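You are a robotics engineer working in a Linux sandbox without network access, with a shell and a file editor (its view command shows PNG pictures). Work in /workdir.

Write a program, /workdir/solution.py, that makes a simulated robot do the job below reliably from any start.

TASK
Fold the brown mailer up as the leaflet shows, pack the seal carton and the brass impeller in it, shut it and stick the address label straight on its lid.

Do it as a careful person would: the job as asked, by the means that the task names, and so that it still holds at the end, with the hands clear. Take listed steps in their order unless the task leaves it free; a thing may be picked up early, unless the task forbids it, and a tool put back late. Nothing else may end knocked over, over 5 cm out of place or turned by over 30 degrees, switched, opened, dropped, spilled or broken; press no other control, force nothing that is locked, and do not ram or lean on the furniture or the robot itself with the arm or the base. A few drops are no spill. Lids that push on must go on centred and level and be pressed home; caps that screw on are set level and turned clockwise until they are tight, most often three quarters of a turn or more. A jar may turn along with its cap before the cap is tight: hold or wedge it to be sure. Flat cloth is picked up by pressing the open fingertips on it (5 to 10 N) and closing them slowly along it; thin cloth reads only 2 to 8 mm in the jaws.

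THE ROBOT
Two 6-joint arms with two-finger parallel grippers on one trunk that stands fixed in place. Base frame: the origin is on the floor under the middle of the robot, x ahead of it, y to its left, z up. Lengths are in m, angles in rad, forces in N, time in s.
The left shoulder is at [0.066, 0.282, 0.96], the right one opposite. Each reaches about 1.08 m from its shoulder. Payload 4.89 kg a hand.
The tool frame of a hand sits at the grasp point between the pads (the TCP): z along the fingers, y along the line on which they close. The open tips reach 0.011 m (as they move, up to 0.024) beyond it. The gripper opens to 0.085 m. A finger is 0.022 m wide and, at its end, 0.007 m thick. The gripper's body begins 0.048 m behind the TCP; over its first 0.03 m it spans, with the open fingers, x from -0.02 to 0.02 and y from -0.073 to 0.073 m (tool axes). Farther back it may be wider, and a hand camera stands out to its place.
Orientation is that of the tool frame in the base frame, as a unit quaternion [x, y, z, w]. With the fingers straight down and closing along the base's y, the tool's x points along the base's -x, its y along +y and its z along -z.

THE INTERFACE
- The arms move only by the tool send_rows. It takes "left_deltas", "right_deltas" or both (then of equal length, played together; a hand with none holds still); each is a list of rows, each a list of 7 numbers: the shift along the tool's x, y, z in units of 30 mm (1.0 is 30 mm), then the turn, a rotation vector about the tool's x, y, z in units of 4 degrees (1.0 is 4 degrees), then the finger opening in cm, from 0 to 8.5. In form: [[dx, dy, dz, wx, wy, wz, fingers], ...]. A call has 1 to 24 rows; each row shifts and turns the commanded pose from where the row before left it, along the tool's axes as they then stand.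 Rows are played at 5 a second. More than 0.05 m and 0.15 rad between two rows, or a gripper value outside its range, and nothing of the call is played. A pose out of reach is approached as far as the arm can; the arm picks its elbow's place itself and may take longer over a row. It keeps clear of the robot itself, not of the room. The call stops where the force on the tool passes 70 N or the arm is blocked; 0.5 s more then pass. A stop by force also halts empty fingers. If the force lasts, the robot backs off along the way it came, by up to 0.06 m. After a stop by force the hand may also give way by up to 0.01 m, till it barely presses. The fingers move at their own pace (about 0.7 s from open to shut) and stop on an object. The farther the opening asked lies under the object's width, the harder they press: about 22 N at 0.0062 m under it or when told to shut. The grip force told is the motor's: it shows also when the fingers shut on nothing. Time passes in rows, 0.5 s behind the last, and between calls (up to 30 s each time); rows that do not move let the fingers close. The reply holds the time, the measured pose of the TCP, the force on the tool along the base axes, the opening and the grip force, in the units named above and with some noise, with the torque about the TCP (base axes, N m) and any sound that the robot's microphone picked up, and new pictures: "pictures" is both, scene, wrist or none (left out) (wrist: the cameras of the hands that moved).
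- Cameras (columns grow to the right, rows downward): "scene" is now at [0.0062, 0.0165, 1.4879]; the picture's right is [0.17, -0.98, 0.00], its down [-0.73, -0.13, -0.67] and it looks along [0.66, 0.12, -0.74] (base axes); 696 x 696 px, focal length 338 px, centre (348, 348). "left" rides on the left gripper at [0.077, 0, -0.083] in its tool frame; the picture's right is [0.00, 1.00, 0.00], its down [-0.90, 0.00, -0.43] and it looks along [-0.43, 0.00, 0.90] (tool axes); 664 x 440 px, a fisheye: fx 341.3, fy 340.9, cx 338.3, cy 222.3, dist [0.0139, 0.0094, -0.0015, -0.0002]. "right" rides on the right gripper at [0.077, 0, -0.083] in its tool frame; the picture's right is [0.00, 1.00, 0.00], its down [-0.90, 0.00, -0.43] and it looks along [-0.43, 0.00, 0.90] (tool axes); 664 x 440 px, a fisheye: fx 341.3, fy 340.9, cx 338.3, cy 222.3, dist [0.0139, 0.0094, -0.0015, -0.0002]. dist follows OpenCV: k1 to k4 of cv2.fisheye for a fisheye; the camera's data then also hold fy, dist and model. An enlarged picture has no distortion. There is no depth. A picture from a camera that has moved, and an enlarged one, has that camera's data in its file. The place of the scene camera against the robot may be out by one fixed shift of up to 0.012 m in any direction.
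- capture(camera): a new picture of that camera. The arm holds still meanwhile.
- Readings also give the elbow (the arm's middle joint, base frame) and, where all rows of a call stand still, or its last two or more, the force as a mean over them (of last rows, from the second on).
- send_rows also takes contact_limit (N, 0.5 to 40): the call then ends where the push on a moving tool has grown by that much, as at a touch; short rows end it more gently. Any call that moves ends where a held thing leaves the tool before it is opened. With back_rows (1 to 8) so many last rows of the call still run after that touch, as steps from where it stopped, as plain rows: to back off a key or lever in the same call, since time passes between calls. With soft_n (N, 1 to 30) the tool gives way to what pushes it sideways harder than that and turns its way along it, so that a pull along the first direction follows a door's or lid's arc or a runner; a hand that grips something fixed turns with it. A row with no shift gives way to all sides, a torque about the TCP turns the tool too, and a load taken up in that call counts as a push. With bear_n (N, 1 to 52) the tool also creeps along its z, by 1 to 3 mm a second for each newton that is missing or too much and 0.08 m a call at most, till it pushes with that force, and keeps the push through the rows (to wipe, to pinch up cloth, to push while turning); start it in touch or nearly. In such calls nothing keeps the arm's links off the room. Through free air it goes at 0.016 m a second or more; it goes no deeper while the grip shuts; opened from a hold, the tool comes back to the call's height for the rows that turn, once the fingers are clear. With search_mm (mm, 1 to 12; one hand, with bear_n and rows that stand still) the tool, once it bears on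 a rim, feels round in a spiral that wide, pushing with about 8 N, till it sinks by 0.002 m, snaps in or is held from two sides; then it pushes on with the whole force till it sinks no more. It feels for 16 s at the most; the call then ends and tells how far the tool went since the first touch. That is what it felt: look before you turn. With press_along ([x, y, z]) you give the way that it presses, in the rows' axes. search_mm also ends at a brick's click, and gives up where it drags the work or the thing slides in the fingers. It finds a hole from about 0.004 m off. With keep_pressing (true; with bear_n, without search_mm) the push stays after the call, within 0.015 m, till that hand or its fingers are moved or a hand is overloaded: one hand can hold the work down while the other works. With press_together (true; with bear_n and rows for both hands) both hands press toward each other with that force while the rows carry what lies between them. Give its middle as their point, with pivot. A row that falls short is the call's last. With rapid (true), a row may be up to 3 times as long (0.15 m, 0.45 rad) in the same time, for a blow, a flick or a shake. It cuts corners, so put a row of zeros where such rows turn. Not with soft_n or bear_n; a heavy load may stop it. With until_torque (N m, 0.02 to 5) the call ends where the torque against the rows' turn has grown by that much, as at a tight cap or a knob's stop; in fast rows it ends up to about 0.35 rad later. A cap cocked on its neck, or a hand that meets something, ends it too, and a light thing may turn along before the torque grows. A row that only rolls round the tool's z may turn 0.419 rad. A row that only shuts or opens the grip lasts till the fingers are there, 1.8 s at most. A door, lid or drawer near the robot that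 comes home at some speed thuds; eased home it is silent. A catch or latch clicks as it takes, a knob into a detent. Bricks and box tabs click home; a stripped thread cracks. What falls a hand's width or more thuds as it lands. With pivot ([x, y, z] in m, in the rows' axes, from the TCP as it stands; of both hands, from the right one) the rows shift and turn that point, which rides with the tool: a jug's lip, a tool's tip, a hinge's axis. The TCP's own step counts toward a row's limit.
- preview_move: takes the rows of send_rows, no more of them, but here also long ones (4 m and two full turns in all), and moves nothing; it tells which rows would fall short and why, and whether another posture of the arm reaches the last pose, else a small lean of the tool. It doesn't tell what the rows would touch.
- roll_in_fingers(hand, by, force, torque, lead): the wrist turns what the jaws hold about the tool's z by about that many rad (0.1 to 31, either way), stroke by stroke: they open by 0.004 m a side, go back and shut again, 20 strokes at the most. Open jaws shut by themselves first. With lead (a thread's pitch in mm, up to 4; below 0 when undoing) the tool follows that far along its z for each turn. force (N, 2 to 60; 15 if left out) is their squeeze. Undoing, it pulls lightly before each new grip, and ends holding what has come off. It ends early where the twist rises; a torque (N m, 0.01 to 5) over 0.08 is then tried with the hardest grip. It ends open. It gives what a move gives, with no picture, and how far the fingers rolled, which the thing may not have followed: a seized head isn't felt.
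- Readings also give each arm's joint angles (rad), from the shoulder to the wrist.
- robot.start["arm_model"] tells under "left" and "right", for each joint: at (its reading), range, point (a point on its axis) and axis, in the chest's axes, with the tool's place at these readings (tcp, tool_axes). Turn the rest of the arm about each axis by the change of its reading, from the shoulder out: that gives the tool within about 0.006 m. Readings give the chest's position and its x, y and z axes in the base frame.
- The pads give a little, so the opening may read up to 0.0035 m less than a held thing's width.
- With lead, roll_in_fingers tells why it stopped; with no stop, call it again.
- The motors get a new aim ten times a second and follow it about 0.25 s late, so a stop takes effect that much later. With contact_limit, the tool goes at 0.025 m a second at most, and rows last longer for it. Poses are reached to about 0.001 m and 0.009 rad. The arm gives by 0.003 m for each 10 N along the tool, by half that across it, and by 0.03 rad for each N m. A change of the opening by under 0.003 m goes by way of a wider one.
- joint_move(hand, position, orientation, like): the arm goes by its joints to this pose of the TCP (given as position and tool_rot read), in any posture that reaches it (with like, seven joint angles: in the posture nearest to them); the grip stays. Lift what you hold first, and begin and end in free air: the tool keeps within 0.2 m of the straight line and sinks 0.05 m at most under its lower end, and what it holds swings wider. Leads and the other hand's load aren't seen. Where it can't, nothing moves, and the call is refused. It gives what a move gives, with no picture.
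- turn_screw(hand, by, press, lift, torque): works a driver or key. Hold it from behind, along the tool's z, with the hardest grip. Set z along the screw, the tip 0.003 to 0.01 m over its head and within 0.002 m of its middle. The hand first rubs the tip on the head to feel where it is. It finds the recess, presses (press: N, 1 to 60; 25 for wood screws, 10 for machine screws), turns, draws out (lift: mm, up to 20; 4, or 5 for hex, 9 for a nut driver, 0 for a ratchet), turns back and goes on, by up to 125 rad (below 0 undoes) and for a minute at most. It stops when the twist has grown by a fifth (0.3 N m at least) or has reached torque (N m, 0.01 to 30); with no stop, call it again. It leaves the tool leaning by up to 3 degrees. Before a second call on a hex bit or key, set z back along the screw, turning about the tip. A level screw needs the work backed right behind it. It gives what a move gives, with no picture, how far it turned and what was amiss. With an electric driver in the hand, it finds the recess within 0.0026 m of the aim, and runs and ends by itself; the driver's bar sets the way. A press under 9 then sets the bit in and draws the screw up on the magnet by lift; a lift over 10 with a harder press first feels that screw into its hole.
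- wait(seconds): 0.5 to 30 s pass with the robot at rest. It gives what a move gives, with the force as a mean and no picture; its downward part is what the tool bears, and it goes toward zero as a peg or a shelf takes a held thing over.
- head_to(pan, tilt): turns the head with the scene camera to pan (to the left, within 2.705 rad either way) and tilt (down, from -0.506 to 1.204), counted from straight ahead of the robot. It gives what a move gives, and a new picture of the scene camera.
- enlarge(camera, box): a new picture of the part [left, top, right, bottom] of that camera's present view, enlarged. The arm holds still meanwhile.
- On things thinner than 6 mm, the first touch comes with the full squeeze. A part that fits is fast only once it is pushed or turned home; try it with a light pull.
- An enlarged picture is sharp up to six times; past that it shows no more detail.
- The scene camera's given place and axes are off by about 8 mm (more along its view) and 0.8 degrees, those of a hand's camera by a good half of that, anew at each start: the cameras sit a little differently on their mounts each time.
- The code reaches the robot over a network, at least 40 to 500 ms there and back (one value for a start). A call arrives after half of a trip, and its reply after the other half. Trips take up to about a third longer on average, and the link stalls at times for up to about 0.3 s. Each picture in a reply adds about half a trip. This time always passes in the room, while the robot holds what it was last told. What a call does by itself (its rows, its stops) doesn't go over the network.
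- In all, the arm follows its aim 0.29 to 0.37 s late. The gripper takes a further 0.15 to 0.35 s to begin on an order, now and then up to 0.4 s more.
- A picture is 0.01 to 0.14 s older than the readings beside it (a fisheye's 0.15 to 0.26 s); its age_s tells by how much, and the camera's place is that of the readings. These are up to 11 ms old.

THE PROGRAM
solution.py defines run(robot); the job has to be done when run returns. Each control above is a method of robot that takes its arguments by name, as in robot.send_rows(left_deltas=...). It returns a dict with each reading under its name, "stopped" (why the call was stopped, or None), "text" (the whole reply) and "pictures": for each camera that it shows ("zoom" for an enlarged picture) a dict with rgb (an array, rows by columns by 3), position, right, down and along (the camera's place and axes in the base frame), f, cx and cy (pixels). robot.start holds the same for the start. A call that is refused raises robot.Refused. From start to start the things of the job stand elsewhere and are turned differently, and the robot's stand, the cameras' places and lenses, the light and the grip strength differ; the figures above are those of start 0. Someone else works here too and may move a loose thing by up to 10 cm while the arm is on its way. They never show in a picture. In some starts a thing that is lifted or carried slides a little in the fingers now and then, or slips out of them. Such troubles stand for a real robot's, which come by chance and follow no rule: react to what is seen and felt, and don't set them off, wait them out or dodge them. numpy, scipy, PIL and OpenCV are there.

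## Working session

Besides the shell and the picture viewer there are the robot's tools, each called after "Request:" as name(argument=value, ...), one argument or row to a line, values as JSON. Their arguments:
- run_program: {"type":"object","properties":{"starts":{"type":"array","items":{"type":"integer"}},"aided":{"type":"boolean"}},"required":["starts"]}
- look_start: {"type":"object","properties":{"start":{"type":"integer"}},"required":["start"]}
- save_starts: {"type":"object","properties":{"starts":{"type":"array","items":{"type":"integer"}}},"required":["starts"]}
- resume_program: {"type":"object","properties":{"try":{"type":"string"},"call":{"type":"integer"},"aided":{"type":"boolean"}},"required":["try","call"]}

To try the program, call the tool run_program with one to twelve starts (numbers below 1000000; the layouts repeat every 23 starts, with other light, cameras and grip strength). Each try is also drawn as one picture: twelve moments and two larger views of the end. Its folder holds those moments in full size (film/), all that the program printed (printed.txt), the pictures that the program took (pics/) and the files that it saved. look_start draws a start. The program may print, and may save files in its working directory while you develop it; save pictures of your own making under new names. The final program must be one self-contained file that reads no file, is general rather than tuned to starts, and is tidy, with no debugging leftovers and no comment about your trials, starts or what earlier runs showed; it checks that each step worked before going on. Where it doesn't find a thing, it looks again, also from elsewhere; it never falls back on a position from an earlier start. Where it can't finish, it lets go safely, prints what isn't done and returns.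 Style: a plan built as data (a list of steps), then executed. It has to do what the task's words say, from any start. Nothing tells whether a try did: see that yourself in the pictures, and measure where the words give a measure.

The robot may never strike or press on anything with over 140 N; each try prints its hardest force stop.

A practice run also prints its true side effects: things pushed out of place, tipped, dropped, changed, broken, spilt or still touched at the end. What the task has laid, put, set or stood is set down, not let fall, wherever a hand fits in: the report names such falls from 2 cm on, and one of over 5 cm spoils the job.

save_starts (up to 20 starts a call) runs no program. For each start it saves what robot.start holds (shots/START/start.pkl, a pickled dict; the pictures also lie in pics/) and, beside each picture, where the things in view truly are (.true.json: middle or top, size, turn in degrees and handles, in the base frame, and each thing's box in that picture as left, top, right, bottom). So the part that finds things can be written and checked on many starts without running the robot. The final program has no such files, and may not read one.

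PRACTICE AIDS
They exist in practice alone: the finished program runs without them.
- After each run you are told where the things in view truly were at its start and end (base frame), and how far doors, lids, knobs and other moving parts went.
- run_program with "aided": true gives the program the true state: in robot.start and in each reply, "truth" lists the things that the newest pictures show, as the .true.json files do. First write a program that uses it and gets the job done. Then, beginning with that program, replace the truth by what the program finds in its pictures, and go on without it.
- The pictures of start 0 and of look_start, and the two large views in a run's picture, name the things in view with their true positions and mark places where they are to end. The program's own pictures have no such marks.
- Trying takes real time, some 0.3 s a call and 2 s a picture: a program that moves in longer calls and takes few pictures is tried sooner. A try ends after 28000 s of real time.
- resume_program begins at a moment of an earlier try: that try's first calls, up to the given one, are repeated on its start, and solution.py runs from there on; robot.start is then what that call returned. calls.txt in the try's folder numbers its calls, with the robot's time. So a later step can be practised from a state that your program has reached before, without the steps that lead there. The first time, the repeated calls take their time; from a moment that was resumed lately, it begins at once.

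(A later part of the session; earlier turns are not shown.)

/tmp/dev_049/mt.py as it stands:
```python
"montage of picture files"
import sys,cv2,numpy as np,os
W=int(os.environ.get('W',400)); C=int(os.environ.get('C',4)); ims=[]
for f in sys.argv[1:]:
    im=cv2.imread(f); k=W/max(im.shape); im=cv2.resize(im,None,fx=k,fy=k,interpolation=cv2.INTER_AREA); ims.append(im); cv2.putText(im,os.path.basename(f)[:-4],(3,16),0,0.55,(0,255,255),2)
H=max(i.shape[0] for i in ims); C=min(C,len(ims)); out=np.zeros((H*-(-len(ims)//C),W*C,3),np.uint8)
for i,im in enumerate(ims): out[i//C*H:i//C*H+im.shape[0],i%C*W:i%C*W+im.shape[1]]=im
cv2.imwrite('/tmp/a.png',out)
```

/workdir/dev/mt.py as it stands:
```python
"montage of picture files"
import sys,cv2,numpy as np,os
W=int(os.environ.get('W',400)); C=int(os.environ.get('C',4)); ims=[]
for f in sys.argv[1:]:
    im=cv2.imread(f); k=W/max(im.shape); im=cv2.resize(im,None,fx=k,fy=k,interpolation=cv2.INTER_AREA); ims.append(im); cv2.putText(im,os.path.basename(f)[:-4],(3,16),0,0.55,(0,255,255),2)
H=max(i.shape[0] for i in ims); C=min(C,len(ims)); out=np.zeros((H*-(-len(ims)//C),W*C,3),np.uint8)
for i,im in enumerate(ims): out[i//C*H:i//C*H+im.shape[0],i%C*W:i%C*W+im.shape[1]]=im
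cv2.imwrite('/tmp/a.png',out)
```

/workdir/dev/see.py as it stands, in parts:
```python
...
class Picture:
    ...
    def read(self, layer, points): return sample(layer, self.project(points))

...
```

```bash
cd /workdir && ls dev; ls runs/055_start37/pics | grep png | tr '\n' ' '; grep -n "" runs/055_start37/calls.txt | sed -n 155,166p; for f in runs/0[345]*_start*/log.txt; do grep -B2 -H "left the tool" $f | grep -A0 "left the tool" >/dev/null; done; python3 - <<'P'
import glob,re
for f in sorted(glob.glob('/workdir/runs/0[2345]*_start*/log.txt')):
    L=open(f).read().split('\n'); prev=None
    for i,l in enumerate(L):
        m=re.match(r'      c(\d+) R\[(.*?)\] F\[.*?\] g([\d.]+)',l)
        if m:
            g=float(m[3])
            if prev and 46.5<prev[1]<53 and (37<g<44.5): print(f.split('/')[-2],m[1],prev[0],'->',m[2],g, L[i-1][:40] if '!!' in L[i-1] else '')
            prev=(m[2],g)
P
```

```text
core.py
dbg.py
dry.py
e1.py
e2.py
e3.py
e4.py
e5.py
e6.py
e7.py
e8.py
f1.py
f2.py
f3.py
f4.py
g1.py
hook.py
kin.py
lay.py
lib0.py
lib1.py
lib2.py
loc.py
loc2.py
mont.py
mt.py
off.py
rep.py
rep2.py
route.py
see.py
stat.py
steps.py
t.py
th1.py
th2.py
tp1.py
tr1.py
tr2.py
tv1.py
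tv2.py
tv3.py
tv4.py
tv5.py
tv6.py
tv7.py
vis.py
000_left.png 000_right.png 000_scene.png 002_left.png 003_right.png 004_scene.png 006_left.png 007_right.png 008_scene.png 010_left.png 011_right.png 012_scene.png 013_zoom.png 016_right.png 027_right.png 031_zoom.png 038_zoom.png 040_zoom.png 060_zoom.png 068_zoom.png 076_zoom.png 086_zoom.png 094_zoom.png 104_zoom.png 109_zoom.png 125_zoom.png 132_zoom.png 145_zoom.png 149_zoom.png 155_zoom.png 161_zoom.png 163_right.png 170_zoom.png 178_right.png 180_zoom.png 183_right.png 189_zoom.png 195_right.png 197_zoom.png 214_zoom.png 225_zoom.png 231_zoom.png 246_zoom.png 247_right.png 250_left.png 252_left.png 271_zoom.png 272_zoom.png 305_zoom.png 306_right.png 307_zoom.png 155:155 362.1 s send_rows
156:156 364.0 s send_rows
157:157 364.3 s enlarge
158:158 366.3 s send_rows
159:159 368.9 s send_rows
160:160 370.4 s send_rows
161:161 371.8 s send_rows
162:162 372.1 s capture
163:163 376.1 s send_rows
164:164 376.3 s enlarge
165:165 380.6 s send_rows
166:166 381.9 s send_rows
052_start23 145 189.8   0.3  32.9 -> 48.4  1.7 85.2 39.2     c145 !! stopped in row 8 (right hand
055_start30 140 279.7   0.1  34.9 -> 188.9   3.3  33.4 38.9 
055_start30 170 296.6 190.6  35.  -> 297.1 187.1  34.6 42.8     c170 !! stopped in row 3 (right hand
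055_start37 159 192.    1.5  33.8 -> 27.8  0.  83.6 42.9     c159 !! stopped in row 9 (right hand
055_start40 171 345.   95.7  31.7 -> 347.4   2.8  34.7 43.7     c171 !! stopped in row 5 (right hand
```

```bash
cd /workdir && sed -n '/^14 /,/^17 /p' runs/052_start23/log.txt | grep -v "as much as" | cut -c1-150; P=runs/055_start37/pics; W=660 C=3 python3 dev/mt.py $P/183_right.png $P/195_right.png $P/197_zoom.png; sed -n 1,60p dev/loc2.py | cut -c1-220
```

```text
14 push_inland: True c135 t313 Ba=85 LT=93 LI=86
      c136 R[316.9  -9.6  91.4] F[-0.1 -0.1 -0.2] g72.4 
    find c137 carton True [ 679.5 -272.3  -47. ] true [ 681. -273.  -49.]
      c138 R[317.1 -11.2  33.2] F[-0.2  1.   0. ] g72.4 
      c139 R[317.3  -8.    9.2] F[ 0.4 -0.2  0.6] g72.4 
      c140 R[317.1  -7.8  10.6] F[-0.2 -0.   0.1] g49.0 
      c141 R[316.   -6.8  33.8] F[ 1.1 -0.7 -0.5] g49.0 
      c142 R[316.6   1.   33. ] F[-0.9  0.4 -1.2] g49.0 
    fit c143 q0.96 true-est(-0.6 -0.6 z1.0 yaw -0.4 tilt 0) Ba 85/85 Li -1/0
      c144 R[189.8   0.3  32.9] F[ 0.8 -0.3 -0.1] g49.0 
    c145 !! stopped in row 8 (right hand): the held thing left the tool; the commanded pose is now the measured one
      c145 R[48.4  1.7 85.2] F[-0.3 -1.  -0.1] g39.2 touch
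      c146 R[50.3  1.7 86.9] F[0.2 0.3 0.2] g56.1 
      c147 R[ 48.2   1.3 109.1] F[ 0.1 -0.4 -0.3] g56.1 
    find c148 carton True [ 686.5 -125.9    2. ] true [ 686. -126.    2.]
      c149 R[291.  -70.9 154.2] F[0.3 0.5 0.8] g0.0 
    fit c150 q0.95 true-est(-0.5 -0.6 z1.0 yaw -0.4 tilt 0) Ba 85/85 Li -1/0
15 pack: False c150 t335 Ba=85 LT=93 LI=86
      c151 R[169.8   2.9  91.5] F[-0.8  0.3 -0.2] g72.5 
    find c152 carton True [ 685.5 -126.9    2. ] true [ 686. -126.    2.]
      c153 R[171.9   1.7  32.3] F[-1.3 -0.3  0.8] g72.5 
      c154 R[172.4   1.   10.1] F[-0.3 -0.3 -0.7] g72.5 
      c155 R[172.    1.8  11.3] F[ 0.2 -0.2 -0. ] g47.8 
      c156 R[171.1   0.8  33.4] F[-0.6  0.6 -0.4] g47.8 
      c157 R[259.7   2.3  34.1] F[-0.6  0.1 -0.6] g47.8 
    fit c158 q0.96 true-est(-0.5 -0.7 z1.0 yaw -0.4 tilt 0) Ba 85/85 Li -1/0
      c159 R[190.    2.1  34.9] F[ 0.   0.  -0.8] g47.8 
      c160 R[-12.5   0.9  23.2] F[ 0.2 -1.1 -1. ] g47.8 
      c161 R[-11.9   3.2   7.3] F[ 0.1 -0.5  1.1] g47.8 touch
      c162 R[-11.8   2.    7.5] F[-0.1  0.2  0.3] g55.9 
      c163 R[-40.6   3.3  19.5] F[ 0.2 -0.   0. ] g60.2 
      c164 R[-19.3   3.3  68.7] F[0.  1.1 0.1] g60.2 
      c165 R[-19.6   3.5 109.8] F[0.3 0.2 0.4] g60.2 
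    find c166 carton True [683.4  79.6   0. ] true [683.  81.   1.]
      c167 R[291.7 -73.9 152.8] F[-0.1 -0.6 -0.7] g0.0 
    fit c168 q0.96 true-est(-0.4 -0.2 z1.0 yaw -0.2 tilt 0) Ba 85/85 Li -1/0
15 pack: True c168 t364 Ba=85 LT=93 LI=86
      c169 R[321.3  88.5  91. ] F[-0.   0.6  0.1] g76.3 
    find c170 impeller True [ 775.3 -272.2    0. ] true [ 775. -272.   21.]
      c171 R[323.5  88.4  34.3] F[-0.2  0.2  0.7] g76.3 
      c172 R[323.   87.5   9.3] F[ 0.1 -0.4  1.4] g76.3 
      c173 R[322.1  87.6  10. ] F[-0.  -0.   0.1] g51.7 
      c174 R[322.9  87.3  34.9] F[ 1.1 -0.5 -0.6] g51.7 
      c175 R[322.8   2.5  34.5] F[-0.2  0.2 -0.4] g51.7 
    fit c176 q0.97 true-est(-0.5 -0.0 z1.0 yaw -0.2 tilt 0) Ba 85/85 Li -1/0
      c177 R[190.4   0.8  34.7] F[-0.1 -0.3 -1.4] g51.7 
      c178 R[20.6  2.3 24.3] F[ 0.2 -0.8 -0.7] g51.7 
      c179 R[21.7  2.3 20.9] F[-0.1 -0.3  0.6] g51.7 touch
      c180 R[21.7  2.3 21. ] F[ 0.1 -0.1 -0. ] g60.1 
      c181 R[ 21.5   2.4 108.6] F[ 0.2 -0.3  0.2] g60.1 
    find c182 impeller True [683.8  26.9   0. ] true [683.  27.  -8.]
      c183 R[291.9 -70.5 152.5] F[-0.2  0.  -0.2] g0.0 
    fit c184 q0.98 true-est(-0.5 -0.1 z1.0 yaw -0.2 tilt 0) Ba 85/85 Li -1/0
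16 pack: True c184 t391 Ba=85 LT=93 LI=86
      c185 L[-107.2   63.9  108.4] F[ 0.   0.4 -0.3] g44.2 
      c186 L[-109.1   66.9  109. ] F[-0.2 -0.1 -0.1] g13.7 
      c187 L[-107.9   65.7  107.3] F[ 0.4  0.2 -0.2] g3.0 
17 take_wing: True c187 t399 Ba=85 LT=93 LI=86
"python3 dev/loc2.py START [from_step] [to_step] [extra kwargs]"
import sys,pickle,os,cv2,numpy as np; sys.path.insert(0,'/workdir/dev')
import rep2
s=int(sys.argv[1]); a=int(sys.argv[2]) if len(sys.argv)>2 else 0; b=int(sys.argv[3]) if len(sys.argv)>3 else 99
src=''.join(open('/workdir/dev/'+f).read() for f in ['core.py','see.py','route.py','steps.py','hook.py']); open('/tmp/whole.py','w').write(src)
def LOCAL(i,job):
    if job.attempt==0 and i>a:
        p,r.pics=r.pics,[]; pickle.dump((r,ns['state_of'](job),job.table.__dict__ if 0 else None),open('/tmp/st_%d_%d.pkl'%(s,i),'wb')); r.pics=p
ns={'LOCAL':LOCAL}; exec(compile(src,'/tmp/whole.py','exec'),ns); ns['STOP_AFTER']=b; ns['VERBOSE']=bool(os.environ.get('V'))
if a:
    r,S,_=pickle.load(open('/tmp/st_%d_%d.pkl'%(s,a),'rb')); ns['RESUME']=(a,S); r.start={**r.reply(None),'pictures':{}}; r.peak=0
else: r=rep2.Cam(start=s,**eval('dict(%s)'%(sys.argv[4] if len(sys.argv)>4 else '')))
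ns['run'](r)
print('peak %.0f N, %.0f s'%(r.peak,r.d.time),'feeder moved %.0f'%(1000*np.linalg.norm(r.body('label feeder')[0][:2]-r.items['label feeder'][:2])))
os.makedirs('/tmp/p%d'%s,exist_ok=True)
for f in os.listdir('/tmp/p%d'%s): os.remove('/tmp/p%d/'%s+f)
for i,p in enumerate(r.pics): cv2.imwrite('/tmp/p%d/%03d.png'%(s,i),p[:,:,::-1])
```

View /tmp/a.png

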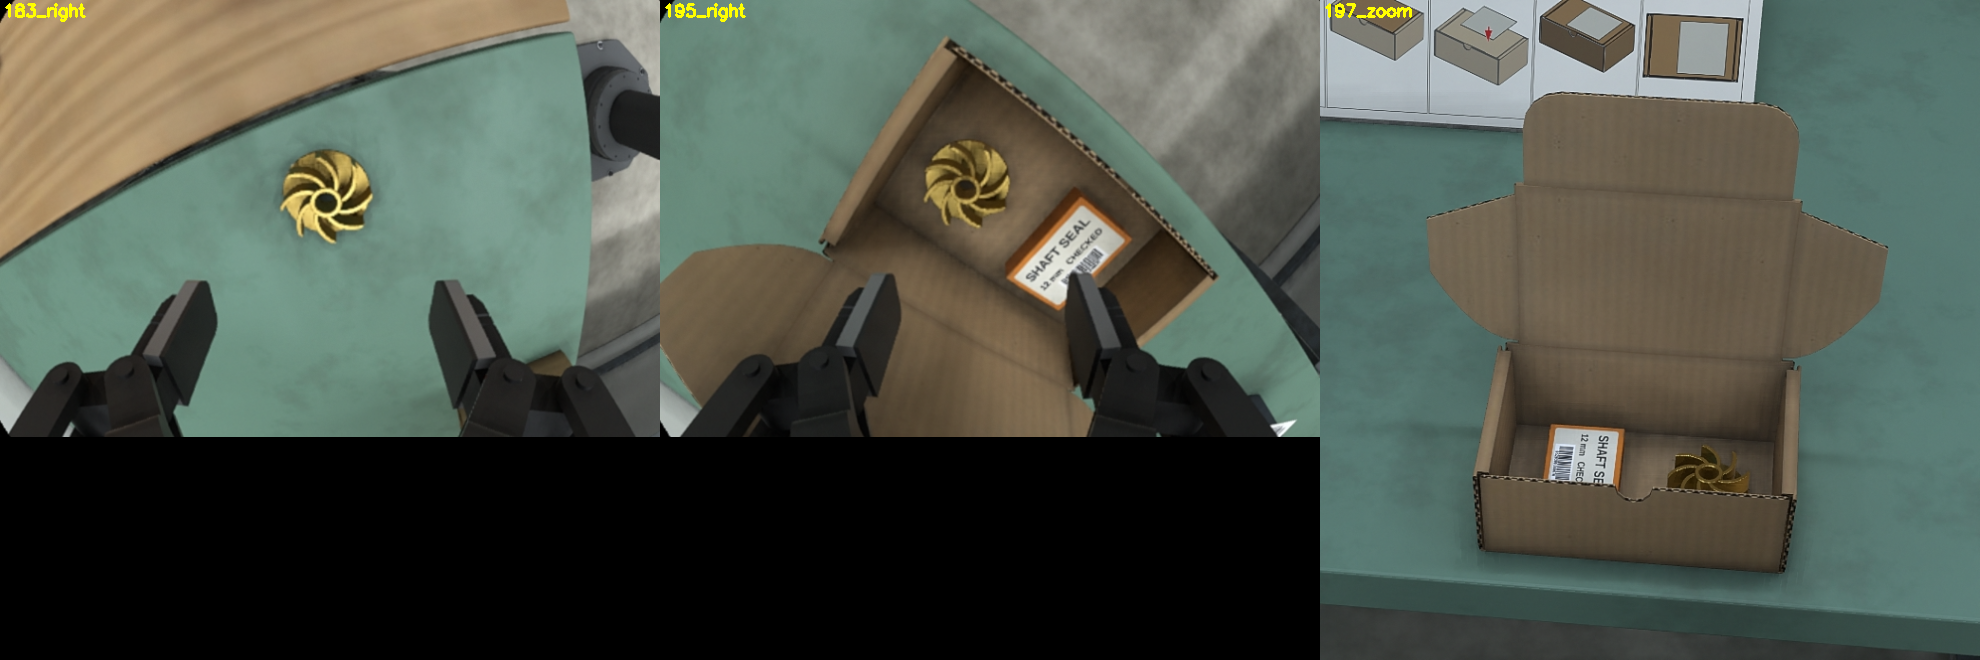

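```bash
cd /workdir && wc -l dev/rep.py dev/rep2.py && cat dev/rep.py | cut -c1-260
```

```text
  230 dev/rep.py
   81 dev/rep2.py
  311 total
"""My own rough model of the cell, for designing motions offline."""
import numpy as np, mujoco, cv2, sys
from scipy.spatial import ConvexHull
from kin import *
T=1.5
import os
MARGIN=' margin="0.005" gap="0.005"' if int(mujoco.__version__.split('.')[1])<9 else ' gap="0.005"'
def mir(P): return [(-x,y) for x,y in P]
def box(x0,x1,y0,y1): return [(x0,y0),(x1,y0),(x1,y1),(x0,y1)]
EAR=[(89.9,59.3),(139,59.3),(141.7,62),(141.7,101),(119,115),(89.9,117)]
WING=[(81.8,121.5),(99,128),(118,143),(134.3,168),(134.3,204),(81.8,222)]
TUCK=[(-77,229),(77,229),(77,268),(72,279),(61,284),(-61,284),(-72,279),(-77,268)]
PAN={'floor':(None,box(-93.2,93.2,-56.5,56.5),None,None,0),
 'front wall':('floor',box(-89.9,89.9,-119.4,-56.5),(0,-56.5),(-1,0),180),
 'back wall':('floor',box(-89.9,89.9,56.5,119.4),(0,56.5),(1,0),180),
 'lid':('back wall',box(-81.8,81.8,119.4,229),(0,119.4),(1,0),164),
 'tuck flap':('lid',TUCK,(0,229),(1,0),154)}
for n,s in (('right',1),('left',-1)):
    f=(lambda P:P) if s>0 else mir
    PAN[n+' front ear']=('front wall',f([(x,-y) for x,y in EAR]),(s*89.9,-88),(0,-s),58)
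    PAN[n+' back ear']=('back wall',f(EAR),(s*89.9,88),(0,-s),58)
    PAN[n+' lid wing']=('lid',f(WING),(s*81.8,172),(0,-s),100)
    PAN[n+' outer wall']=('floor',f(box(93.2,156.3,-57.8,57.8)),(s*93.2,0),(0,-s),113)
    PAN[n+' wall top']=(n+' outer wall',f(box(156.3,163.2,-54.5,54.5)),(s*156.3,0),(0,-s),109)
    PAN[n+' inner wall']=(n+' wall top',f([(163.2,-54),(223.3,-51),(223.3,51),(163.2,54)]),(s*163.2,0),(0,-s),108)
def build(o,yaw,edge,mu_pad,mu_tab,mu_card,items,limit):
    assets=[]
    def mesh(name,V):
        assets.append(f'<mesh name="{name}" vertex="'+' '.join('%.5f'%v for v in np.ravel(V))+'"/>')
    def panel(n):
        par,P,piv,ax,L=PAN[n]; k=n.replace(' ','_')
        mesh(k,[(x/1e3,y/1e3,z/1e3) for x,y in P for z in (-T,T)])
        j='<freejoint name="floor"/>' if par is None else f'<joint name="{k}" pos="{piv[0]/1e3} {piv[1]/1e3} 0" axis="{ax[0]} {ax[1]} 0" range="-100 {limit}" stiffness="1" damping="{L*5e-5}" armature="{L*4e-7}" frictionloss="{L*1.2e-4}" solimpfriction="0.999 0
        pos=f'pos="{o[0]} {o[1]} {0.7415}" euler="0 0 {yaw}"' if par is None else ''
        Q=np.array(P)/1e3; c=(Q.max(0)+Q.min(0))/2; z=(Q.max(0)-Q.min(0))/2
        shape=f'type="box" pos="{c[0]} {c[1]} 0" size="{z[0]} {z[1]} {T/1e3}"' if len(P)==4 and 'inner' not in n else f'type="mesh" mesh="{k}"'
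        return f'<body name="{k}" {pos}>{j}<geom name="{k}" {shape} density="170" contype="2" conaffinity="7" friction="{mu_card}" rgba=".75 .6 .43 1"/>'+''.join(panel(c) for c in PAN if PAN[c][0]==n)+'</body>'
    blank=panel('floor')
    def prism(name,P,w): mesh(name,[(x/1e3,y/1e3,z/1e3) for y,z in P for x in (-w,w)]); return f'type="mesh" mesh="{name}"'
    hands=acts=eqs=''
    for h in ('left','right'):
        G='contype="4" conaffinity="10" priority="2" mass="0.01"'+MARGIN
        D=G+' friction="0.5" rgba=".3 .3 .33 1"'
        fing=''
        for s in (1,-1):
            k=f'{h}{s}'; m=lambda P:[(s*y,z) for y,z in P]
            fing+=f'''<body pos="0 {s*0.0132} -0.078" gravcomp="1"><joint name="a{k}" axis="{s} 0 0" range="-2 47" armature="0.002" damping="0.15"/>
            <geom name="link{k}" {prism('l'+k,m([(-6,0),(0,-6),(6,-3),(42,41),(37,50),(31,46)]),19.5)} {D}/>
            <body pos="0 {s*0.037} 0.044" gravcomp="1"><joint name="b{k}" axis="{-s} 0 0" armature="0.002"/>
            <geom name="pad{k}" type="box" size="0.011 0.0035 0.01875" pos="0 {s*-0.0042} 0.0257" {G} friction="{mu_pad}" rgba=".6 .6 .65 1"/>
            <geom name="back{k}" {prism('f'+k,m([(-1,5),(5,5),(5,35),(2,38),(-1,38)]),7.5)} {D}/>
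            <geom name="knuckle{k}" {prism('k'+k,m([(-6,-4),(-6,6),(5,6),(21,-1),(24,-7),(19,-13)]),13.5)} {D}/></body></body>
            <body pos="0 {s*0.0306} -0.084" gravcomp="1"><joint name="c{k}" axis="{s} 0 0" armature="0.002"/>
            <body pos="0 {s*0.0315} -0.0037" gravcomp="1"><joint name="d{k}" axis="{-s} 0 0" armature="0.002"/>
            <geom name="coupler{k}" {prism('c'+k,m([(-6,0),(0,-6),(6,0),(12,47),(6,53),(0,47)]),17.5)} {D}/></body><inertial pos="0 0 0" mass="0.01" diaginertia="1e-5 1e-5 1e-5"/></body>'''
            E='solref="0.004 1" solimp="0.99 0.999 0.001"'
            eqs+=f'<joint joint1="b{k}" joint2="a{k}" {E}/><joint joint1="c{k}" joint2="a{k}" {E}/><joint joint1="d{k}" joint2="a{k}" polycoef="0 0.01 0 0 0" {E}/>'
        eqs+=f'<joint joint1="a{h}1" joint2="a{h}-1" {E}/>'
        hands+=f'''<body name="m{h}" mocap="true"><site name="m{h}"/></body><body name="{h}" gravcomp="1"><freejoint name="{h}"/><site name="{h}"/>
        <inertial pos="0 0 0" mass="3" diaginertia="0.03 0.03 0.03"/>
        <geom name="barrel{h}" type="cylinder" size="0.038 0.09" pos="0 0 -0.193" {D}/>
        <geom name="palm{h}" {prism('p'+h,[(-15,-48),(15,-48),(42,-85),(37,-104),(-37,-104),(-42,-85)],12)} {D}/>
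        <geom name="sbox{h}" type="box" size="0.0125 0.022 0.019" pos="-0.0425 0 -0.103" {D}/>
        <geom name="cam{h}" type="box" size="0.013 0.013 0.013" pos="0.083 0 -0.101" euler="0 -25 0" {D}/>
        <geom name="stalk{h}" type="box" size="0.022 0.005 0.005" pos="0.054 0 -0.114" euler="0 -25 0" {D}/>{fing}</body>'''
        acts+=f'<position name="g{h}" joint="a{h}1" kp="22" forcerange="-2.4 2.4"/>'
    its=''
    for n,(x,y,a) in items.items():
        g={'seal carton':'type="box" size="0.036 0.024 0.0095" mass="0.04" rgba=".9 .42 .12 1"','brass impeller':'type="cylinder" size="0.026 0.009" mass="0.12" rgba=".55 .45 .12 1"','label feeder':'type="box" size="0.06 0.059 0.037" mass="0.6" rgba=".12 .12 .
        its+=f'<body name="{n}" pos="{x} {y} {0.7771 if n[0]=="l" else 0.7496}" euler="0 0 {a}"><freejoint/><geom name="{n}" {g} contype="2" conaffinity="7" friction="0.5"/></body>'
    return f'''<mujoco><option timestep="0.002" jacobian="sparse" tolerance="1e-7" iterations="30" integrator="implicitfast" cone="elliptic" impratio="50" noslip_iterations="0"><flag multiccd="enable"/></option>
    <default><geom solref="0.004 1" solimp="0.97 0.995 0.0005"/></default><asset>{''.join(assets)}</asset>
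    <worldbody><geom name="top" type="box" size="0.3 0.6 0.015" pos="{edge+0.3} 0.05 0.725" contype="8" conaffinity="2" priority="1" friction="{mu_tab}" rgba=".45 .55 .48 1"/><geom name="table" type="plane" size="2 2 1" pos="0 0 0.74" contype="0" conaffinity="
    {blank}{its}{hands}</worldbody><equality>{eqs}</equality><actuator>{acts}</actuator></mujoco>'''
def gap2a(g): return np.arcsin(0.037/0.0575)-np.arcsin((0.037-(0.085-g)/2)/0.0575)
def a2gap(a): return 0.085-2*(0.037-0.0575*np.sin(np.arcsin(0.037/0.0575)-a))
HS=('left','right')
class Refused(Exception): pass
class Robot:
    Refused=Refused
    def __init__(s,o=(0.7241,0.1012),yaw=-103.1,edge=0.6,seed=0,mu_pad=0.6,mu_tab=0.5,mu_card=0.45,items={},limit=179,back=(0.48,9),slop=0.0005,start=0):
        s.m=m=mujoco.MjModel.from_xml_string(build(o,yaw,edge,mu_pad,mu_tab,mu_card,items,limit)); s.d=d=mujoco.MjData(m)
        s.rng=np.random.default_rng(seed); s.K,st=load(start); s.items=items; s.back=back; s.slop=slop
        s.names=[n for n in PAN if n!='floor']; J=[m.joint(n.replace(' ','_')) for n in s.names]
        s.qa=np.array([j.qposadr[0] for j in J]); s.ji=np.array([j.id for j in J]); s.L=np.array([PAN[n][4] for n in s.names])/180
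        s.mx=np.zeros(len(J)); s.rest=np.zeros(len(J)); s.latched={}
        s.cmd={};s.aim={};s.g={};s.gq={};s.keep={};s.F={};s.M={};s.hist={};s.play={};s.Ff={}
        for h in HS:
            p,R=s.K[h].tcp.copy(),s.K[h].R0.copy(); s.cmd[h]=[p,R]; s.aim[h]=[p.copy(),R.copy()]; s.g[h]=0.085; s.gq[h]=0.085; s.play[h]=p.copy()
            a=m.joint(h).qposadr[0]; d.qpos[a:a+3]=p; d.qpos[a+3:a+7]=np.roll(Rot.from_matrix(R).as_quat(),1); s.F[h]=np.zeros(3); s.M[h]=np.zeros(3); s.Ff[h]=np.zeros(3)
            s.hist[h]=[(p.copy(),R.copy())]*10
        s.hb={h:m.body(h).id for h in HS}; s.hv={h:m.joint(h).dofadr[0] for h in HS}
        for h in HS: m.dof_damping[s.hv[h]:s.hv[h]+3]=300; m.dof_damping[s.hv[h]+3:s.hv[h]+6]=1.8
        mujoco.mj_forward(m,d); s.tick(0.1); s.calls=0; s.peak=0; s.warned=set(); s.frames=[]; s.film=None; s.touch={}
        s.start=s.reply(None); s.start['arm_model']=st['arm_model']; s.start['pictures']={}
    def creases(s):
        m,d=s.m,s.d; q=np.degrees(d.qpos[s.qa]); s.mx=np.maximum(s.mx,np.abs(q))
        s.cr=getattr(s,'cr',0*q); s.cr=s.cr+(1-s.cr)*(np.abs(q)>np.maximum(20,0.93*s.mx))*0.01/5
        sb=np.maximum(12,np.minimum(s.mx,(s.back[0]-0.08*s.cr)*s.mx+s.back[1]))
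        My=np.interp(s.mx,[0,45,100],[0.23,0.23,0.16])*s.L*(1-0.15*s.cr)
        s.rest=np.clip(s.rest,q-sb,q+sb); m.jnt_stiffness[s.ji]=My/np.radians(sb); m.qpos_spring[s.qa]=np.radians(s.rest)
        fl=m.body('floor').id; Rf=d.xmat[fl].reshape(3,3); d.qfrc_applied[:]=0
        for n,sg in (('right',1),('left',-1)):
            b=m.body(n+'_inner_wall').id; p=d.xpos[b]+d.xmat[b].reshape(3,3)@[sg*0.2245,0,0]; l=Rf.T@(p-d.xpos[fl])
            if n not in s.latched and abs(sg*l[0]-0.0863)<0.0015 and l[2]<0.0045:
                s.latched[n]=d.time; s.sound='click'
                for k in (' outer wall',' wall top',' inner wall'):
                    i=s.names.index(n+k); m.jnt_range[s.ji[i]]=np.radians([89,90.5])
    def pose(s,h): return s.d.xpos[s.hb[h]].copy(),s.d.xmat[s.hb[h]].reshape(3,3).copy()
    def tick(s,dur=0.02):
        m,d=s.m,s.d
        for _ in range(int(round(dur/0.02))):
            for h in HS:
                s.hist[h]=s.hist[h][1:]+[(s.cmd[h][0].copy(),s.cmd[h][1].copy())]; p,R=s.hist[h][2]
                s.play[h]=np.clip(s.play[h],p-s.slop,p+s.slop)
                s.aim[h][0]=s.aim[h][0]+0.18*(s.play[h]-s.aim[h][0]); D=s.aim[h][1].T@R; s.aim[h][1]=s.aim[h][1]@rv(0.09*np.array([D[2,1]-D[1,2],D[0,2]-D[2,0],D[1,0]-D[0,1]]))
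                tg=s.g[h] if s.g[h]>0 else -0.007
                s.gq[h]+=np.clip(tg-s.gq[h],-0.0024,0.0024); d.ctrl[m.actuator('g'+h).id]=gap2a(s.gq[h])
            for _ in range(2):
                s.creases()
                for h in HS:
                    p,R=s.pose(h); f=R@((R.T@(s.aim[h][0]-p))*[5000,5000,3300]); D=s.aim[h][1]@R.T; t=33*0.5*np.array([D[2,1]-D[1,2],D[0,2]-D[2,0],D[1,0]-D[0,1]])
                    d.xfrc_applied[s.hb[h]]=np.r_[f,t]; v=d.qvel[s.hv[h]:s.hv[h]+3]
                    s.F[h]=-(f-300*v); s.M[h]=-t
                mujoco.mj_step(m,d,5)
            for h in HS: s.Ff[h]+=0.35*(s.F[h]-s.Ff[h])
            if getattr(s,'touch',None) is not None:
                k=(m.geom_contype[d.contact.geom]==4).any(1)
                for (g1,g2),dist in zip(d.contact.geom[k],d.contact.dist[k]):
                    if m.geom_contype[g1]!=4: g1,g2=g2,g1
                    a,b=m.geom(g1).name,m.geom(g2).name
                    a=a.replace('left','L').replace('right','R').replace('-1','').replace('1','').replace('back','pad')+'>'+(''.join(w[0] for w in b.split('_')).upper() if '_' in b else b)
                    s.touch[a]=min(s.touch.get(a,9),max(0,dist*1000))
    def angles(s): return dict(zip(s.names,np.degrees(s.d.qpos[s.qa])))
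    def truth(s):
        d,m=s.d,s.m; out=[]
        for n,b in [('brown mailer','floor')]+[(n,n) for n in s.items]:
            i=m.body(b).id; R=d.xmat[i].reshape(3,3)
            out.append(dict(name=n,centre=list(d.xpos[i]),yaw=np.degrees(np.arctan2(R[1,0],R[0,0])),tilt=round(np.degrees(np.arccos(min(1,R[2,2]))))))
        return out+[dict(name='brown mailer '+n,now=a) for n,a in s.angles().items()]
    def reply(s,stop,text=''):
        r={'stopped':stop,'time_s':s.d.time,'truth':s.truth(),'pictures':{},'text':text+'time_s'}
        if getattr(s,'sound',None): r['sound']=s.sound; r['text']+='\nheard: '+s.sound; s.sound=None
        for h in HS:
            p,R=s.pose(h); r[h+'_position']=list(p); r[h+'_tool_rot']=list(Rot.from_matrix(R).as_quat())
            r[h+'_contact_force']=list(s.Ff[h]+s.rng.normal(0,0.55,3)); r[h+'_mean force']=list(s.Ff[h]+s.rng.normal(0,0.15,3)); r[h+'_moment']=list(s.M[h])
            r[h+'_finger_gap']=max(0,a2gap(s.d.joint(f'a{h}1').qpos[0])); r[h+'_joint angles']=list(np.insert(s.K[h].q,2,0))
        return r
    def check(s):
        for h in HS:
            k=s.K[h]; k.q,e=k.ik(*s.cmd[h])
            if e>0.001 and (s.calls,h) not in s.warned: s.warned.add((s.calls,h)); print('  REACH',h,s.cmd[h][0].round(3),k.q.round(2),'%.3f'%e)
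        C={h:s.K[h].caps(s.K[h].q) for h in HS}
        c=min(segd(a,b,c,d)-r-q+0.015*(i>4 or j>4) for i,(a,b,r) in enumerate(C['left']) for j,(c,d,q) in enumerate(C['right']))
        if c<0.03 and (s.calls,'c') not in s.warned: s.warned.add((s.calls,'c')); print('  ARMS CLOSE %.3f'%c)
        for h in HS:
            lo=min(min(a[2],b[2])-r if max(a[0],b[0])>0.50 else 1 for a,b,r in C[h][:4])
            if lo<0.80 and (s.calls,'t') not in s.warned: s.warned.add((s.calls,'t')); print('  ARM LOW',h,'%.3f'%lo)
    def send_rows(s,left_deltas=None,right_deltas=None,contact_limit=None,bear_n=None,press_along=None,keep_pressing=False,pictures=None,press_together=False):
        rows={h:np.array(r,float) for h,r in zip(HS,(left_deltas,right_deltas)) if r is not None}; s.calls+=1
        for r in rows.values():
            assert 1<=len(r)<=24 and np.linalg.norm(r[:,:3],axis=1).max()*0.03<=0.0501 and r[:,6].min()>=0 and r[:,6].max()<=8.5
            assert all(np.linalg.norm(x[3:6])*np.radians(4)<=(0.419 if not np.any(x[:5]) else 0.1501) for x in r)
        for h in rows: s.keep.pop(h,None)
        s.tick(0.12); F0={h:s.Ff[h].copy() for h in HS}; stop=None
        for i in range(len(next(iter(rows.values())))):
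            n=10
            if contact_limit: n=max(10,int(max(np.linalg.norm(r[i,:3])*0.03 for r in rows.values())/0.025/0.02))
            if all(not np.any(r[i,:6]) for r in rows.values()): n=max(n,int(max(abs(r[i,6]/100-s.g[h]) for h,r in rows.items())/0.0024+10*any(abs(r[i,6]/100-s.g[h])>1e-4 for h,r in rows.items())))
            dp={h:s.cmd[h][1]@r[i,:3]*0.03/n for h,r in rows.items()}
            for j in range(n):
                for h,r in rows.items():
                    s.g[h]=r[i,6]/100; s.cmd[h][0]=s.cmd[h][0]+dp[h]; s.cmd[h][1]=s.cmd[h][1]@rv(np.radians(4)*r[i,3:6]/n)
                    if bear_n:
                        u=s.cmd[h][1]@(np.array(press_along) if press_along else [0,0,1.]); miss=bear_n+s.Ff[h]@u
                        s.cmd[h][0]=s.cmd[h][0]+u*np.clip(miss*0.0009,-0.016,0.016)*0.02
                s.tick()
                for h in HS:
                    s.peak=max(s.peak,np.linalg.norm(s.Ff[h]))
                    if np.linalg.norm(s.Ff[h])>70: stop=f'stopped ({h} hand): the force on the tool passed its limit'
                    if contact_limit and h in rows and np.any(dp[h]) and -(s.Ff[h]-F0[h])@dp[h]/np.linalg.norm(dp[h])>contact_limit: stop=f'stopped ({h} hand): the force on the tool changed by as much as was asked'
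                if stop: break
            s.check()
            if stop: break
        if stop:
            for h in HS:
                if h not in s.keep or 'limit' in stop: s.cmd[h][0]=s.pose(h)[0]+0; s.hist[h]=[(s.cmd[h][0].copy(),s.cmd[h][1].copy())]*10; s.aim[h][0]=s.cmd[h][0].copy()
        s.tick(0.5); r=None
        if bear_n:
            for h in rows:
                if keep_pressing: s.keep[h]=1
                else:
                    u=s.cmd[h][1]@(np.array(press_along) if press_along else [0,0,1.]); r=s.reply(stop); s.cmd[h][0]=s.cmd[h][0]-u*((s.cmd[h][0]-s.pose(h)[0])@u)*0.7
        r=r or s.reply(stop); s.tick(0.12); return r
    def wait(s,seconds): s.tick(seconds); return s.reply(None)
    def __getstate__(s): return dict(s.__dict__)
    def polys(s):
        m,d=s.m,s.d
        if not hasattr(s,'faces'):
            s.faces=[]
                z=m.geom_size[g]; t=m.geom_type[g]
                if t==0: continue
                if t==7: i=m.geom_dataid[g]; V=m.mesh_vert[m.mesh_vertadr[i]:m.mesh_vertadr[i]+m.mesh_vertnum[i]].astype(float)
                elif t==6: V=np.array([(a,b,c) for a in (-1,1) for b in (-1,1) for c in (-1,1)])*z
                else: V=np.array([(z[0]*np.cos(a),z[0]*np.sin(a),c*z[1]) for a in np.arange(14)*np.pi/7 for c in (-1,1)])
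                for e in np.unique(ConvexHull(V).equations.round(4),axis=0):
                    P=V[np.abs(V@e[:3]+e[3])<1.5e-4]
                    if len(P)>2: s.faces.append((g,P,e[:3]))
        for g,P,n in s.faces:
            R=d.geom_xmat[g].reshape(3,3); yield P@R.T+d.geom_xpos[g],R@n,m.geom_rgba[g]
    def draw(s,c,az=180,el=35,S=440,width=0.44):
        a,e=np.radians([az,el]); v=np.array([np.cos(a)*np.cos(e),np.sin(a)*np.cos(e),np.sin(e)]); r=np.array([-np.sin(a),np.cos(a),0]); u=np.cross(v,r); k=S/width
        im=np.full((S,S,3),235,np.uint8); Z=np.full((S,S),-9.); yy,xx=np.mgrid[:S,:S]
        for P,n,col in s.polys():
            if n@v<0.01: continue
            Q=P-c; uv=cv2.convexHull(np.c_[S/2+k*Q@r,S/2-k*Q@u].round().astype(np.int32))
            x,y,w,h=cv2.boundingRect(uv); x0,y0,x1,y1=max(x,0),max(y,0),min(x+w,S),min(y+h,S)
            if x0>=x1 or y0>=y1: continue
            M=np.zeros((y1-y0,x1-x0),np.uint8); cv2.fillConvexPoly(M,uv-[x0,y0],1); cv2.polylines(M,[uv-[x0,y0]],True,2)
            z=np.clip((Q[0]@n-(xx[y0:y1,x0:x1]-S/2)/k*(r@n)+(yy[y0:y1,x0:x1]-S/2)/k*(u@n))/(n@v),(Q@v).min(),(Q@v).max())
            ok=(M>0)&(z>Z[y0:y1,x0:x1]); Z[y0:y1,x0:x1][ok]=z[ok]; cc=255*col[2::-1]*(0.7+0.3*n@[-0.5,0.3,0.8])
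            im[y0:y1,x0:x1][ok&(M==1)]=cc; im[y0:y1,x0:x1][ok&(M==2)]=cc*0.5
        return im
    def shot(s,name,c,**k):
        im=s.draw(np.array(c),**k); cv2.putText(im,name,(4,18),0,0.6,(0,0,200),2); s.frames.append(im)
    def save(s,f='/tmp/a.png',cols=4,pick=None):
        ims=[s.frames[i] for i in pick if i<len(s.frames)] if pick else list(s.frames); cols=min(cols,len(ims))
        while len(ims)%cols: ims.append(np.zeros_like(ims[0]))
        cv2.imwrite(f,np.vstack([np.hstack(ims[i:i+cols]) for i in range(0,len(ims),cols)]))
```

```bash
cd /workdir && cat dev/rep2.py | cut -c1-240; ls /tmp/st_* 2>/dev/null | head -80 | tr '\n' ' '
```

```text
"replica with cameras"
from rep import *
import rep
from lay import things
RAYS={}
def rays(c,H,W):
    k=(c['f'],c['cx'],c['cy'],H,W)
    if k not in RAYS:
        v,u=np.mgrid[:H,:W]+0.5; x,y=(u-c['cx'])/c['f'],(v-c['cy'])/c.get('fy',c['f'])
        if 'dist' in c:
            r=np.hypot(x,y)+1e-9; a=r.copy()
            for _ in range(8): a=r/np.polyval([*c['dist'][::-1],1],a*a)
            D=np.dstack([x/r*np.sin(a),y/r*np.sin(a),np.cos(a)])
        else: D=np.dstack([x,y,1+0*x]); D/=np.linalg.norm(D,axis=2)[...,None]
        if 'dist' not in c and c['f']>400: return D.astype(np.float32)
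        RAYS[k]=D.astype(np.float32)
    return RAYS[k]
def proj(c,Q):
    x,y,z=Q.T
    if 'dist' in c:
        r=np.hypot(x,y)+1e-9; a=np.minimum(np.arctan2(r,z),1.6); k=a*np.polyval([*c['dist'][::-1],1],a*a)/r
    else: k=1/np.maximum(z,0.02)
    return np.c_[c['cx']+c['f']*k*x,c['cy']+c.get('fy',c['f'])*k*y]-0.5
class Cam(Robot):
    def __init__(s,start=0,seed=0,**k):
        T=things(start); m=T['brown mailer']
        l=T['address label']; a=np.radians(l['yaw']+90); T.setdefault('label feeder',dict(centre=[l['centre'][0]+.035*np.cos(a),l['centre'][1]+.035*np.sin(a)],yaw=l['yaw']))
        items={n:(*T[n]['centre'][:2],T[n]['yaw']) for n in ('seal carton','brass impeller','label feeder')}
        s.edge=0.65 if start in (6,10,12,13,14,18) else 0.6
        super().__init__(o=m['centre'][:2],yaw=m['yaw'],edge=s.edge,items=items,start=start,seed=seed,**k)
        s.cams={n:{a:b for a,b in c.items() if a!='rgb'} for n,c in load(start)[1]['pictures'].items()}
        s.err={n:(s.rng.normal(0,1,3)*[.004,.004,.008]*(1 if n=='scene' else .5),rv(np.radians(s.rng.normal(0,.45 if n=='scene' else .25,3)))) for n in s.cams}
        l=T['address label']; s.label=('world',np.array([(-1,-1,0),(1,-1,0),(1,1,0),(-1,1,0)])*0.0475@rv([0,0,np.radians(l['yaw'])]).T+l['centre'])
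        s.pics=[]; s.start['pictures']={'scene':s.picture('scene')}
    def body(s,n): i=s.m.body(n).id; return s.d.xpos[i],s.d.xmat[i].reshape(3,3)
    def label_at(s):
        p,R=s.body(s.label[0]); return s.label[1]@R.T+p
    def send_rows(s,**k):
        r=super().send_rows(**k); L=s.label_at(); p,R=s.body('left'); tip=p+R[:,2]*0.015; new=None
        if s.label[0]=='world' and s.g['left']==0 and np.linalg.norm(L-tip,axis=1).min()<0.03: new='left'; print('  label gripped at',((L[np.linalg.norm(L-tip,axis=1).argmin()]-p)@R*1000).round(1))
        if s.label[0]=='left' and s.g['left']>0.002:
            p,R=s.body('lid'); s.label=('lid',np.array([(-1,-1,0),(1,-1,0),(1,1,0),(-1,1,0)])*0.0475+[0.0195,0.1759,-0.0018])
        if new: s.label=(new,(L-p)@R)
        return r
    def picture(s,n,box=None):
        c=dict(s.cams[n]); H,W=(696,696) if n=='scene' else (440,664)
        if n!='scene':
            p,R=s.pose(n); c['position']=p+R@[0.077,0,-0.083]; c['right']=R[:,1]; c['down']=R@[-0.9033,0,-0.4291]; c['along']=R@[-0.4291,0,0.9033]
        if box:
            z=min(696/(box[2]-box[0]),6); c.update(f=c['f']*z,cx=(c['cx']-box[0])*z,cy=(c['cy']-box[1])*z); H=W=int(round((box[2]-box[0])*z))
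        A=np.array([c[k] for k in ('right','down','along')]).T; e=c['position']+A@s.err[n][0]; A=A@s.err[n][1]; D=rays(c,H,W)
        im=np.full((H,W,3),(120,116,116),np.float32); Z=np.full((H,W),9.,np.float32); up=np.array([0,0,1.])
        F=[f for f in s.polys()]; p,R=s.body('seal carton')
        F.append((np.array([(-1,-1,0),(1,-1,0),(1,1,0),(-1,1,0)])*[.032,.0205,0]@R.T+p+R[:,2]*0.0098,R[:,2],np.array([.95,.92,.88,1])))
        L=s.label_at(); nn=np.cross(L[1]-L[0],L[2]-L[0]); nn/=np.linalg.norm(nn); F+=[(L,k*nn,np.array([.95,.92,.88,1])) for k in (1,-1)]
        for P,nr,col in F:
            if (e-P[0])@nr<=0: continue
            Q=(P-e)@A; N=nr@A
            if Q[:,2].max()<0.02: continue
            cen=Q.mean(0); u=Q[0]-cen; Q=Q[np.argsort(np.arctan2((Q-cen)@np.cross(N,u),(Q-cen)@u))]
            big=np.ptp(Q,axis=0).max()>0.5; rim=np.linspace(Q,np.roll(Q,-1,0),40 if big else 5,endpoint=False,axis=1).reshape(-1,3)
            uv=np.clip(proj(c,rim),-4000,4000); x0,y0=np.maximum(uv.min(0)-2,0).astype(int); x1,y1=np.minimum(uv.max(0)+3,(W,H)).astype(int)
            if big: x0,y0,x1,y1=0,0,W,H
            if x0>=x1 or y0>=y1: continue
            d=D[y0:y1,x0:x1]; t=(Q[0]@N)/(d@N.astype(np.float32)-1e-9); ok=(t>0.012)&(t<Z[y0:y1,x0:x1])
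            for a,b in zip(Q,np.roll(Q,-1,0)): ok&=d@np.cross(b,a).astype(np.float32)>=0
            Z[y0:y1,x0:x1][ok]=t[ok]; im[y0:y1,x0:x1][ok]=255*col[:3]*(0.72+0.28*nr@[-0.4,0.2,0.9])
        for h in HS:
            k=s.K[h]; P=k.fk(k.q)[2]
            for a,b,r in k.caps(k.q)[:4]+[(P[1],P[2],0.055)]:
                for q in np.linspace(a,b,2+int(np.linalg.norm(a-b)/0.025)):
                    q=(q-e)@A; l=np.linalg.norm(q)
                    if q[2]<0.05: continue
                    (u,v),w=proj(c,q[None])[0],int(2.2*c['f']*r/l)+2; x0,y0,x1,y1=[int(x) for x in (max(u-w,0),max(v-w,0),min(u+w,W),min(v+w,H))]
                    if x0>=x1 or y0>=y1: continue
                    t=D[y0:y1,x0:x1]@q.astype(np.float32); disc=r*r-l*l+t*t; t=t-np.sqrt(np.maximum(disc,0)); ok=(disc>0)&(t<Z[y0:y1,x0:x1])
                    Z[y0:y1,x0:x1][ok]=t[ok]; im[y0:y1,x0:x1][ok]=(190,190,195)
        c['rgb']=np.clip(cv2.GaussianBlur(im,(0,0),0.8)+s.rng.normal(0,1.5,im.shape),0,255).astype(np.uint8); s.pics.append(c['rgb']); return c
    def capture(s,camera): s.tick(0.3); return {'pictures':{camera:s.picture(camera)},'truth':s.truth(),'text':'','stopped':None}
    def enlarge(s,camera,box): s.tick(0.3); return {'pictures':{'zoom':s.picture(camera,box)},'truth':s.truth(),'text':'','stopped':None}
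    def head_to(s,pan,tilt): return s.reply(None)
/tmp/st_0_1.pkl /tmp/st_0_10.pkl /tmp/st_0_11.pkl /tmp/st_0_12.pkl /tmp/st_0_13.pkl /tmp/st_0_14.pkl /tmp/st_0_15.pkl /tmp/st_0_16.pkl /tmp/st_0_17.pkl /tmp/st_0_18.pkl /tmp/st_0_19.pkl /tmp/st_0_2.pkl /tmp/st_0_20.pkl /tmp/st_0_21.pkl /tmp/st_0_22.pkl /tmp/st_0_23.pkl /tmp/st_0_24.pkl /tmp/st_0_3.pkl /tmp/st_0_4.pkl /tmp/st_0_5.pkl /tmp/st_0_6.pkl /tmp/st_0_7.pkl /tmp/st_0_8.pkl /tmp/st_0_9.pkl /tmp/st_12_1.pkl /tmp/st_12_2.pkl /tmp/st_12_3.pkl /tmp/st_13_1.pkl /tmp/st_13_2.pkl /tmp/st_13_3.pkl /tmp/st_1_1.pkl /tmp/st_1_2.pkl /tmp/st_1_3.pkl 
```

```bash
cd /workdir && mkdir -p bak_055 && cp dev/core.py dev/see.py dev/route.py dev/steps.py bak_055/ && grep -n "the two parts" dev/steps.py && sed -n '/the two parts/,/- the lid/p' dev/steps.py
```

```text
351:# ---------------------------------------------------------------- the two parts
# ---------------------------------------------------------------- the two parts

IN_TRAY = {CARTON: pose(-12, 2, 4), IMPELLER: pose(23, 2, 4, az=-52)}
LANE = 260


def local_place(job, look):
    """Where a thing was last seen, in the hands' frame."""
    x, y, _ = job.arms.frame.local([*place_of(job.places[look])[:2], 0])
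    return x, y, job.places[look]['yaw'] - job.arms.frame.yaw


def in_lane(p, **changes): return but(p, x=max(p[0], LANE), **changes)
def holds_part(job): return job.arms.gap('right') - 3 > job.arms.aim('right')[6] > 30


def grip_for(job, look):
    """The pose that grips a part as it lies: leaning if it lies far off, and turned away from what was in the way."""
    def tilt(az): return np.linalg.norm(lean) / max(cosd(az - inward), 0.01)

    def awkwardness(grip):
        az, width = grip
        fingers = job.arms.frame.point((x, y, 0) + np.outer((-1, 1), vec(-sind(az), cosd(az), 0)) * (width / 2 + 14))
        room = job.table.room(fingers[:, :2], without=look).min()
        return tilt(az) + width / 2 + abs(az - inward) / 100 + 3 * job.attempt * max(12 - room, 0)

    x, y, yaw = local_place(job, look)
    lean = lean_for('right', place_of(job.places[look])[:2]) @ job.arms.frame.axes[:2, :2]
    inward = np.degrees(np.arctan2(lean[1], lean[0])) if lean.any() else -60 if look is CARTON else -20
    if look is CARTON:
        grips = [((yaw + a - inward + 180) % 360 - 180 + inward, 48 if a % 180 else 72) for a in range(0, 360, 90)]
    else:
        grips = [(inward + a, 52) for a in range(-120, 31, 30)]
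    az, width = min(grips, key=awkwardness)
    lean = min(tilt(az), 40) * vec(cosd(az), sind(az))
    return pose(*(vec(x, y) - 0.2 * lean), 4 + 11 * sind(np.linalg.norm(lean)), az, *lean, gap=width - 9)


def pick_up(job, look):
    """Look at a part from close by, grip it and lift it a little. Gives the pose in which it was gripped."""
    def astride(grip, height): return drawn_back(but(grip, gap=min(grip[6] + 33, 85)), height)

    arms = job.arms
    for _ in range(5):
        grip = grip_for(job, look)
        above = astride(grip, 96)
        round_tray = [in_lane(above, y=-20), in_lane(above)] if arms.aim('right')[1] < -20 < above[1] else []
        arms.go('right', *round_tray, above, still=2)
        if not job.find(look, [job.eyes.take('right')], 140):
            arms.go('right', in_lane(above), ASIDE)
            job.find_anywhere(look)
        elif np.linalg.norm((grip_for(job, look) - grip)[:2]) < 20:
            grip = grip_for(job, look)
            arms.go('right', astride(grip, 70), astride(grip, 28))
            if not arms.go('right', astride(grip, 6), contact_limit=6):
                arms.go('right', grip, still=3)
            carry(job, but(grip, dz=30))
            return grip
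    raise Failed(f'the {look.shape.__name__} is not to be reached')


def carry(job, *path):
    """Move on along the path for as long as the part is still in the fingers."""
    if holds_part(job):
        job.arms.go('right', *path, step=35, carrying=True)


def set_down(job, put):
    """Lower what is held until it stands, and let go of it. True if it was still held."""
    arms, held = job.arms, holds_part(job)
    if held:
        arms.go('right', but(put, dz=-4), contact_limit=4)
    arms.go('right', opened(but(arms.aim('right'), dz=1), max(put[6] + 17, arms.aim('right')[6])), still=2)
    return held


def see_part(job, look):
    """Draw the hand back and look where the part has come to lie."""
    arms = job.arms
    job.places[look].update(zip('xy', arms.frame.point(arms.aim('right')[:3])))
    arms.go('right', drawn_back(arms.aim('right'), max(110 - arms.aim('right')[2], 10)), still=2)
    found = job.find(look, [job.eyes.take('right')], 120)
    arms.go('right', in_lane(arms.aim('right'), z=110), ASIDE)
    if not found:
        job.find_anywhere(look)


def carry_aside(job, look, grip):
    """Take what is held to a free spot within easy reach."""
    x, y, _ = job.arms.frame.local([*job.table.spot_for(look, job.box)[0], 0])
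    carry(job, in_lane(grip, dz=30), but(grip, x=x, y=y, dz=30), but(grip, x=x, y=y, dz=14))
    set_down(job, but(grip, x=x, y=y))
    see_part(job, look)


def make_room(job, look):
    """Put a part down near at hand and out of the blank's way, unless it lies so already."""
    job.arms.frame = Frame(job.table.edge.origin[0] + 80, 50)
    if job.table.spot_for(look, job.box)[1] > 60:
        carry_aside(job, look, pick_up(job, look))
    return job.table.spot_for(look, job.box)[1] <= 60


def pack(job, look):
    """Pick a part up, carry it low to the tray, set it down inside and look that it lies there."""
    arms, grip = job.arms, pick_up(job, look)
    if grip[4:6].any() or grip[6] > 50:
        carry_aside(job, look, grip)
        return False
    put = but(IN_TRAY[look], gap=grip[6])
    carry(job, in_lane(grip, dz=30), but(put, x=max(grip[0], LANE), dz=30))
    job.find_box()
    carry(job, but(put, x=190, dz=30))
    carry(job, but(put, x=165, z=84), but(put, z=84), but(put, z=22))
    if set_down(job, put) and look is CARTON:
        nudge = but(arms.aim('right'), x=-41, z=21, lx=22, gap=60)
        arms.go('right', nudge, step=10, still=1)
        arms.go('right', but(nudge, x=-20, z=60, lx=10), but(nudge, x=-20, z=70, lx=0))
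    see_part(job, look)
    job.find_box()
    x, y, _ = local_place(job, look)
    return abs(x) < 70 and abs(y) < 40


# ---------------------------------------------------------------- the lid
```

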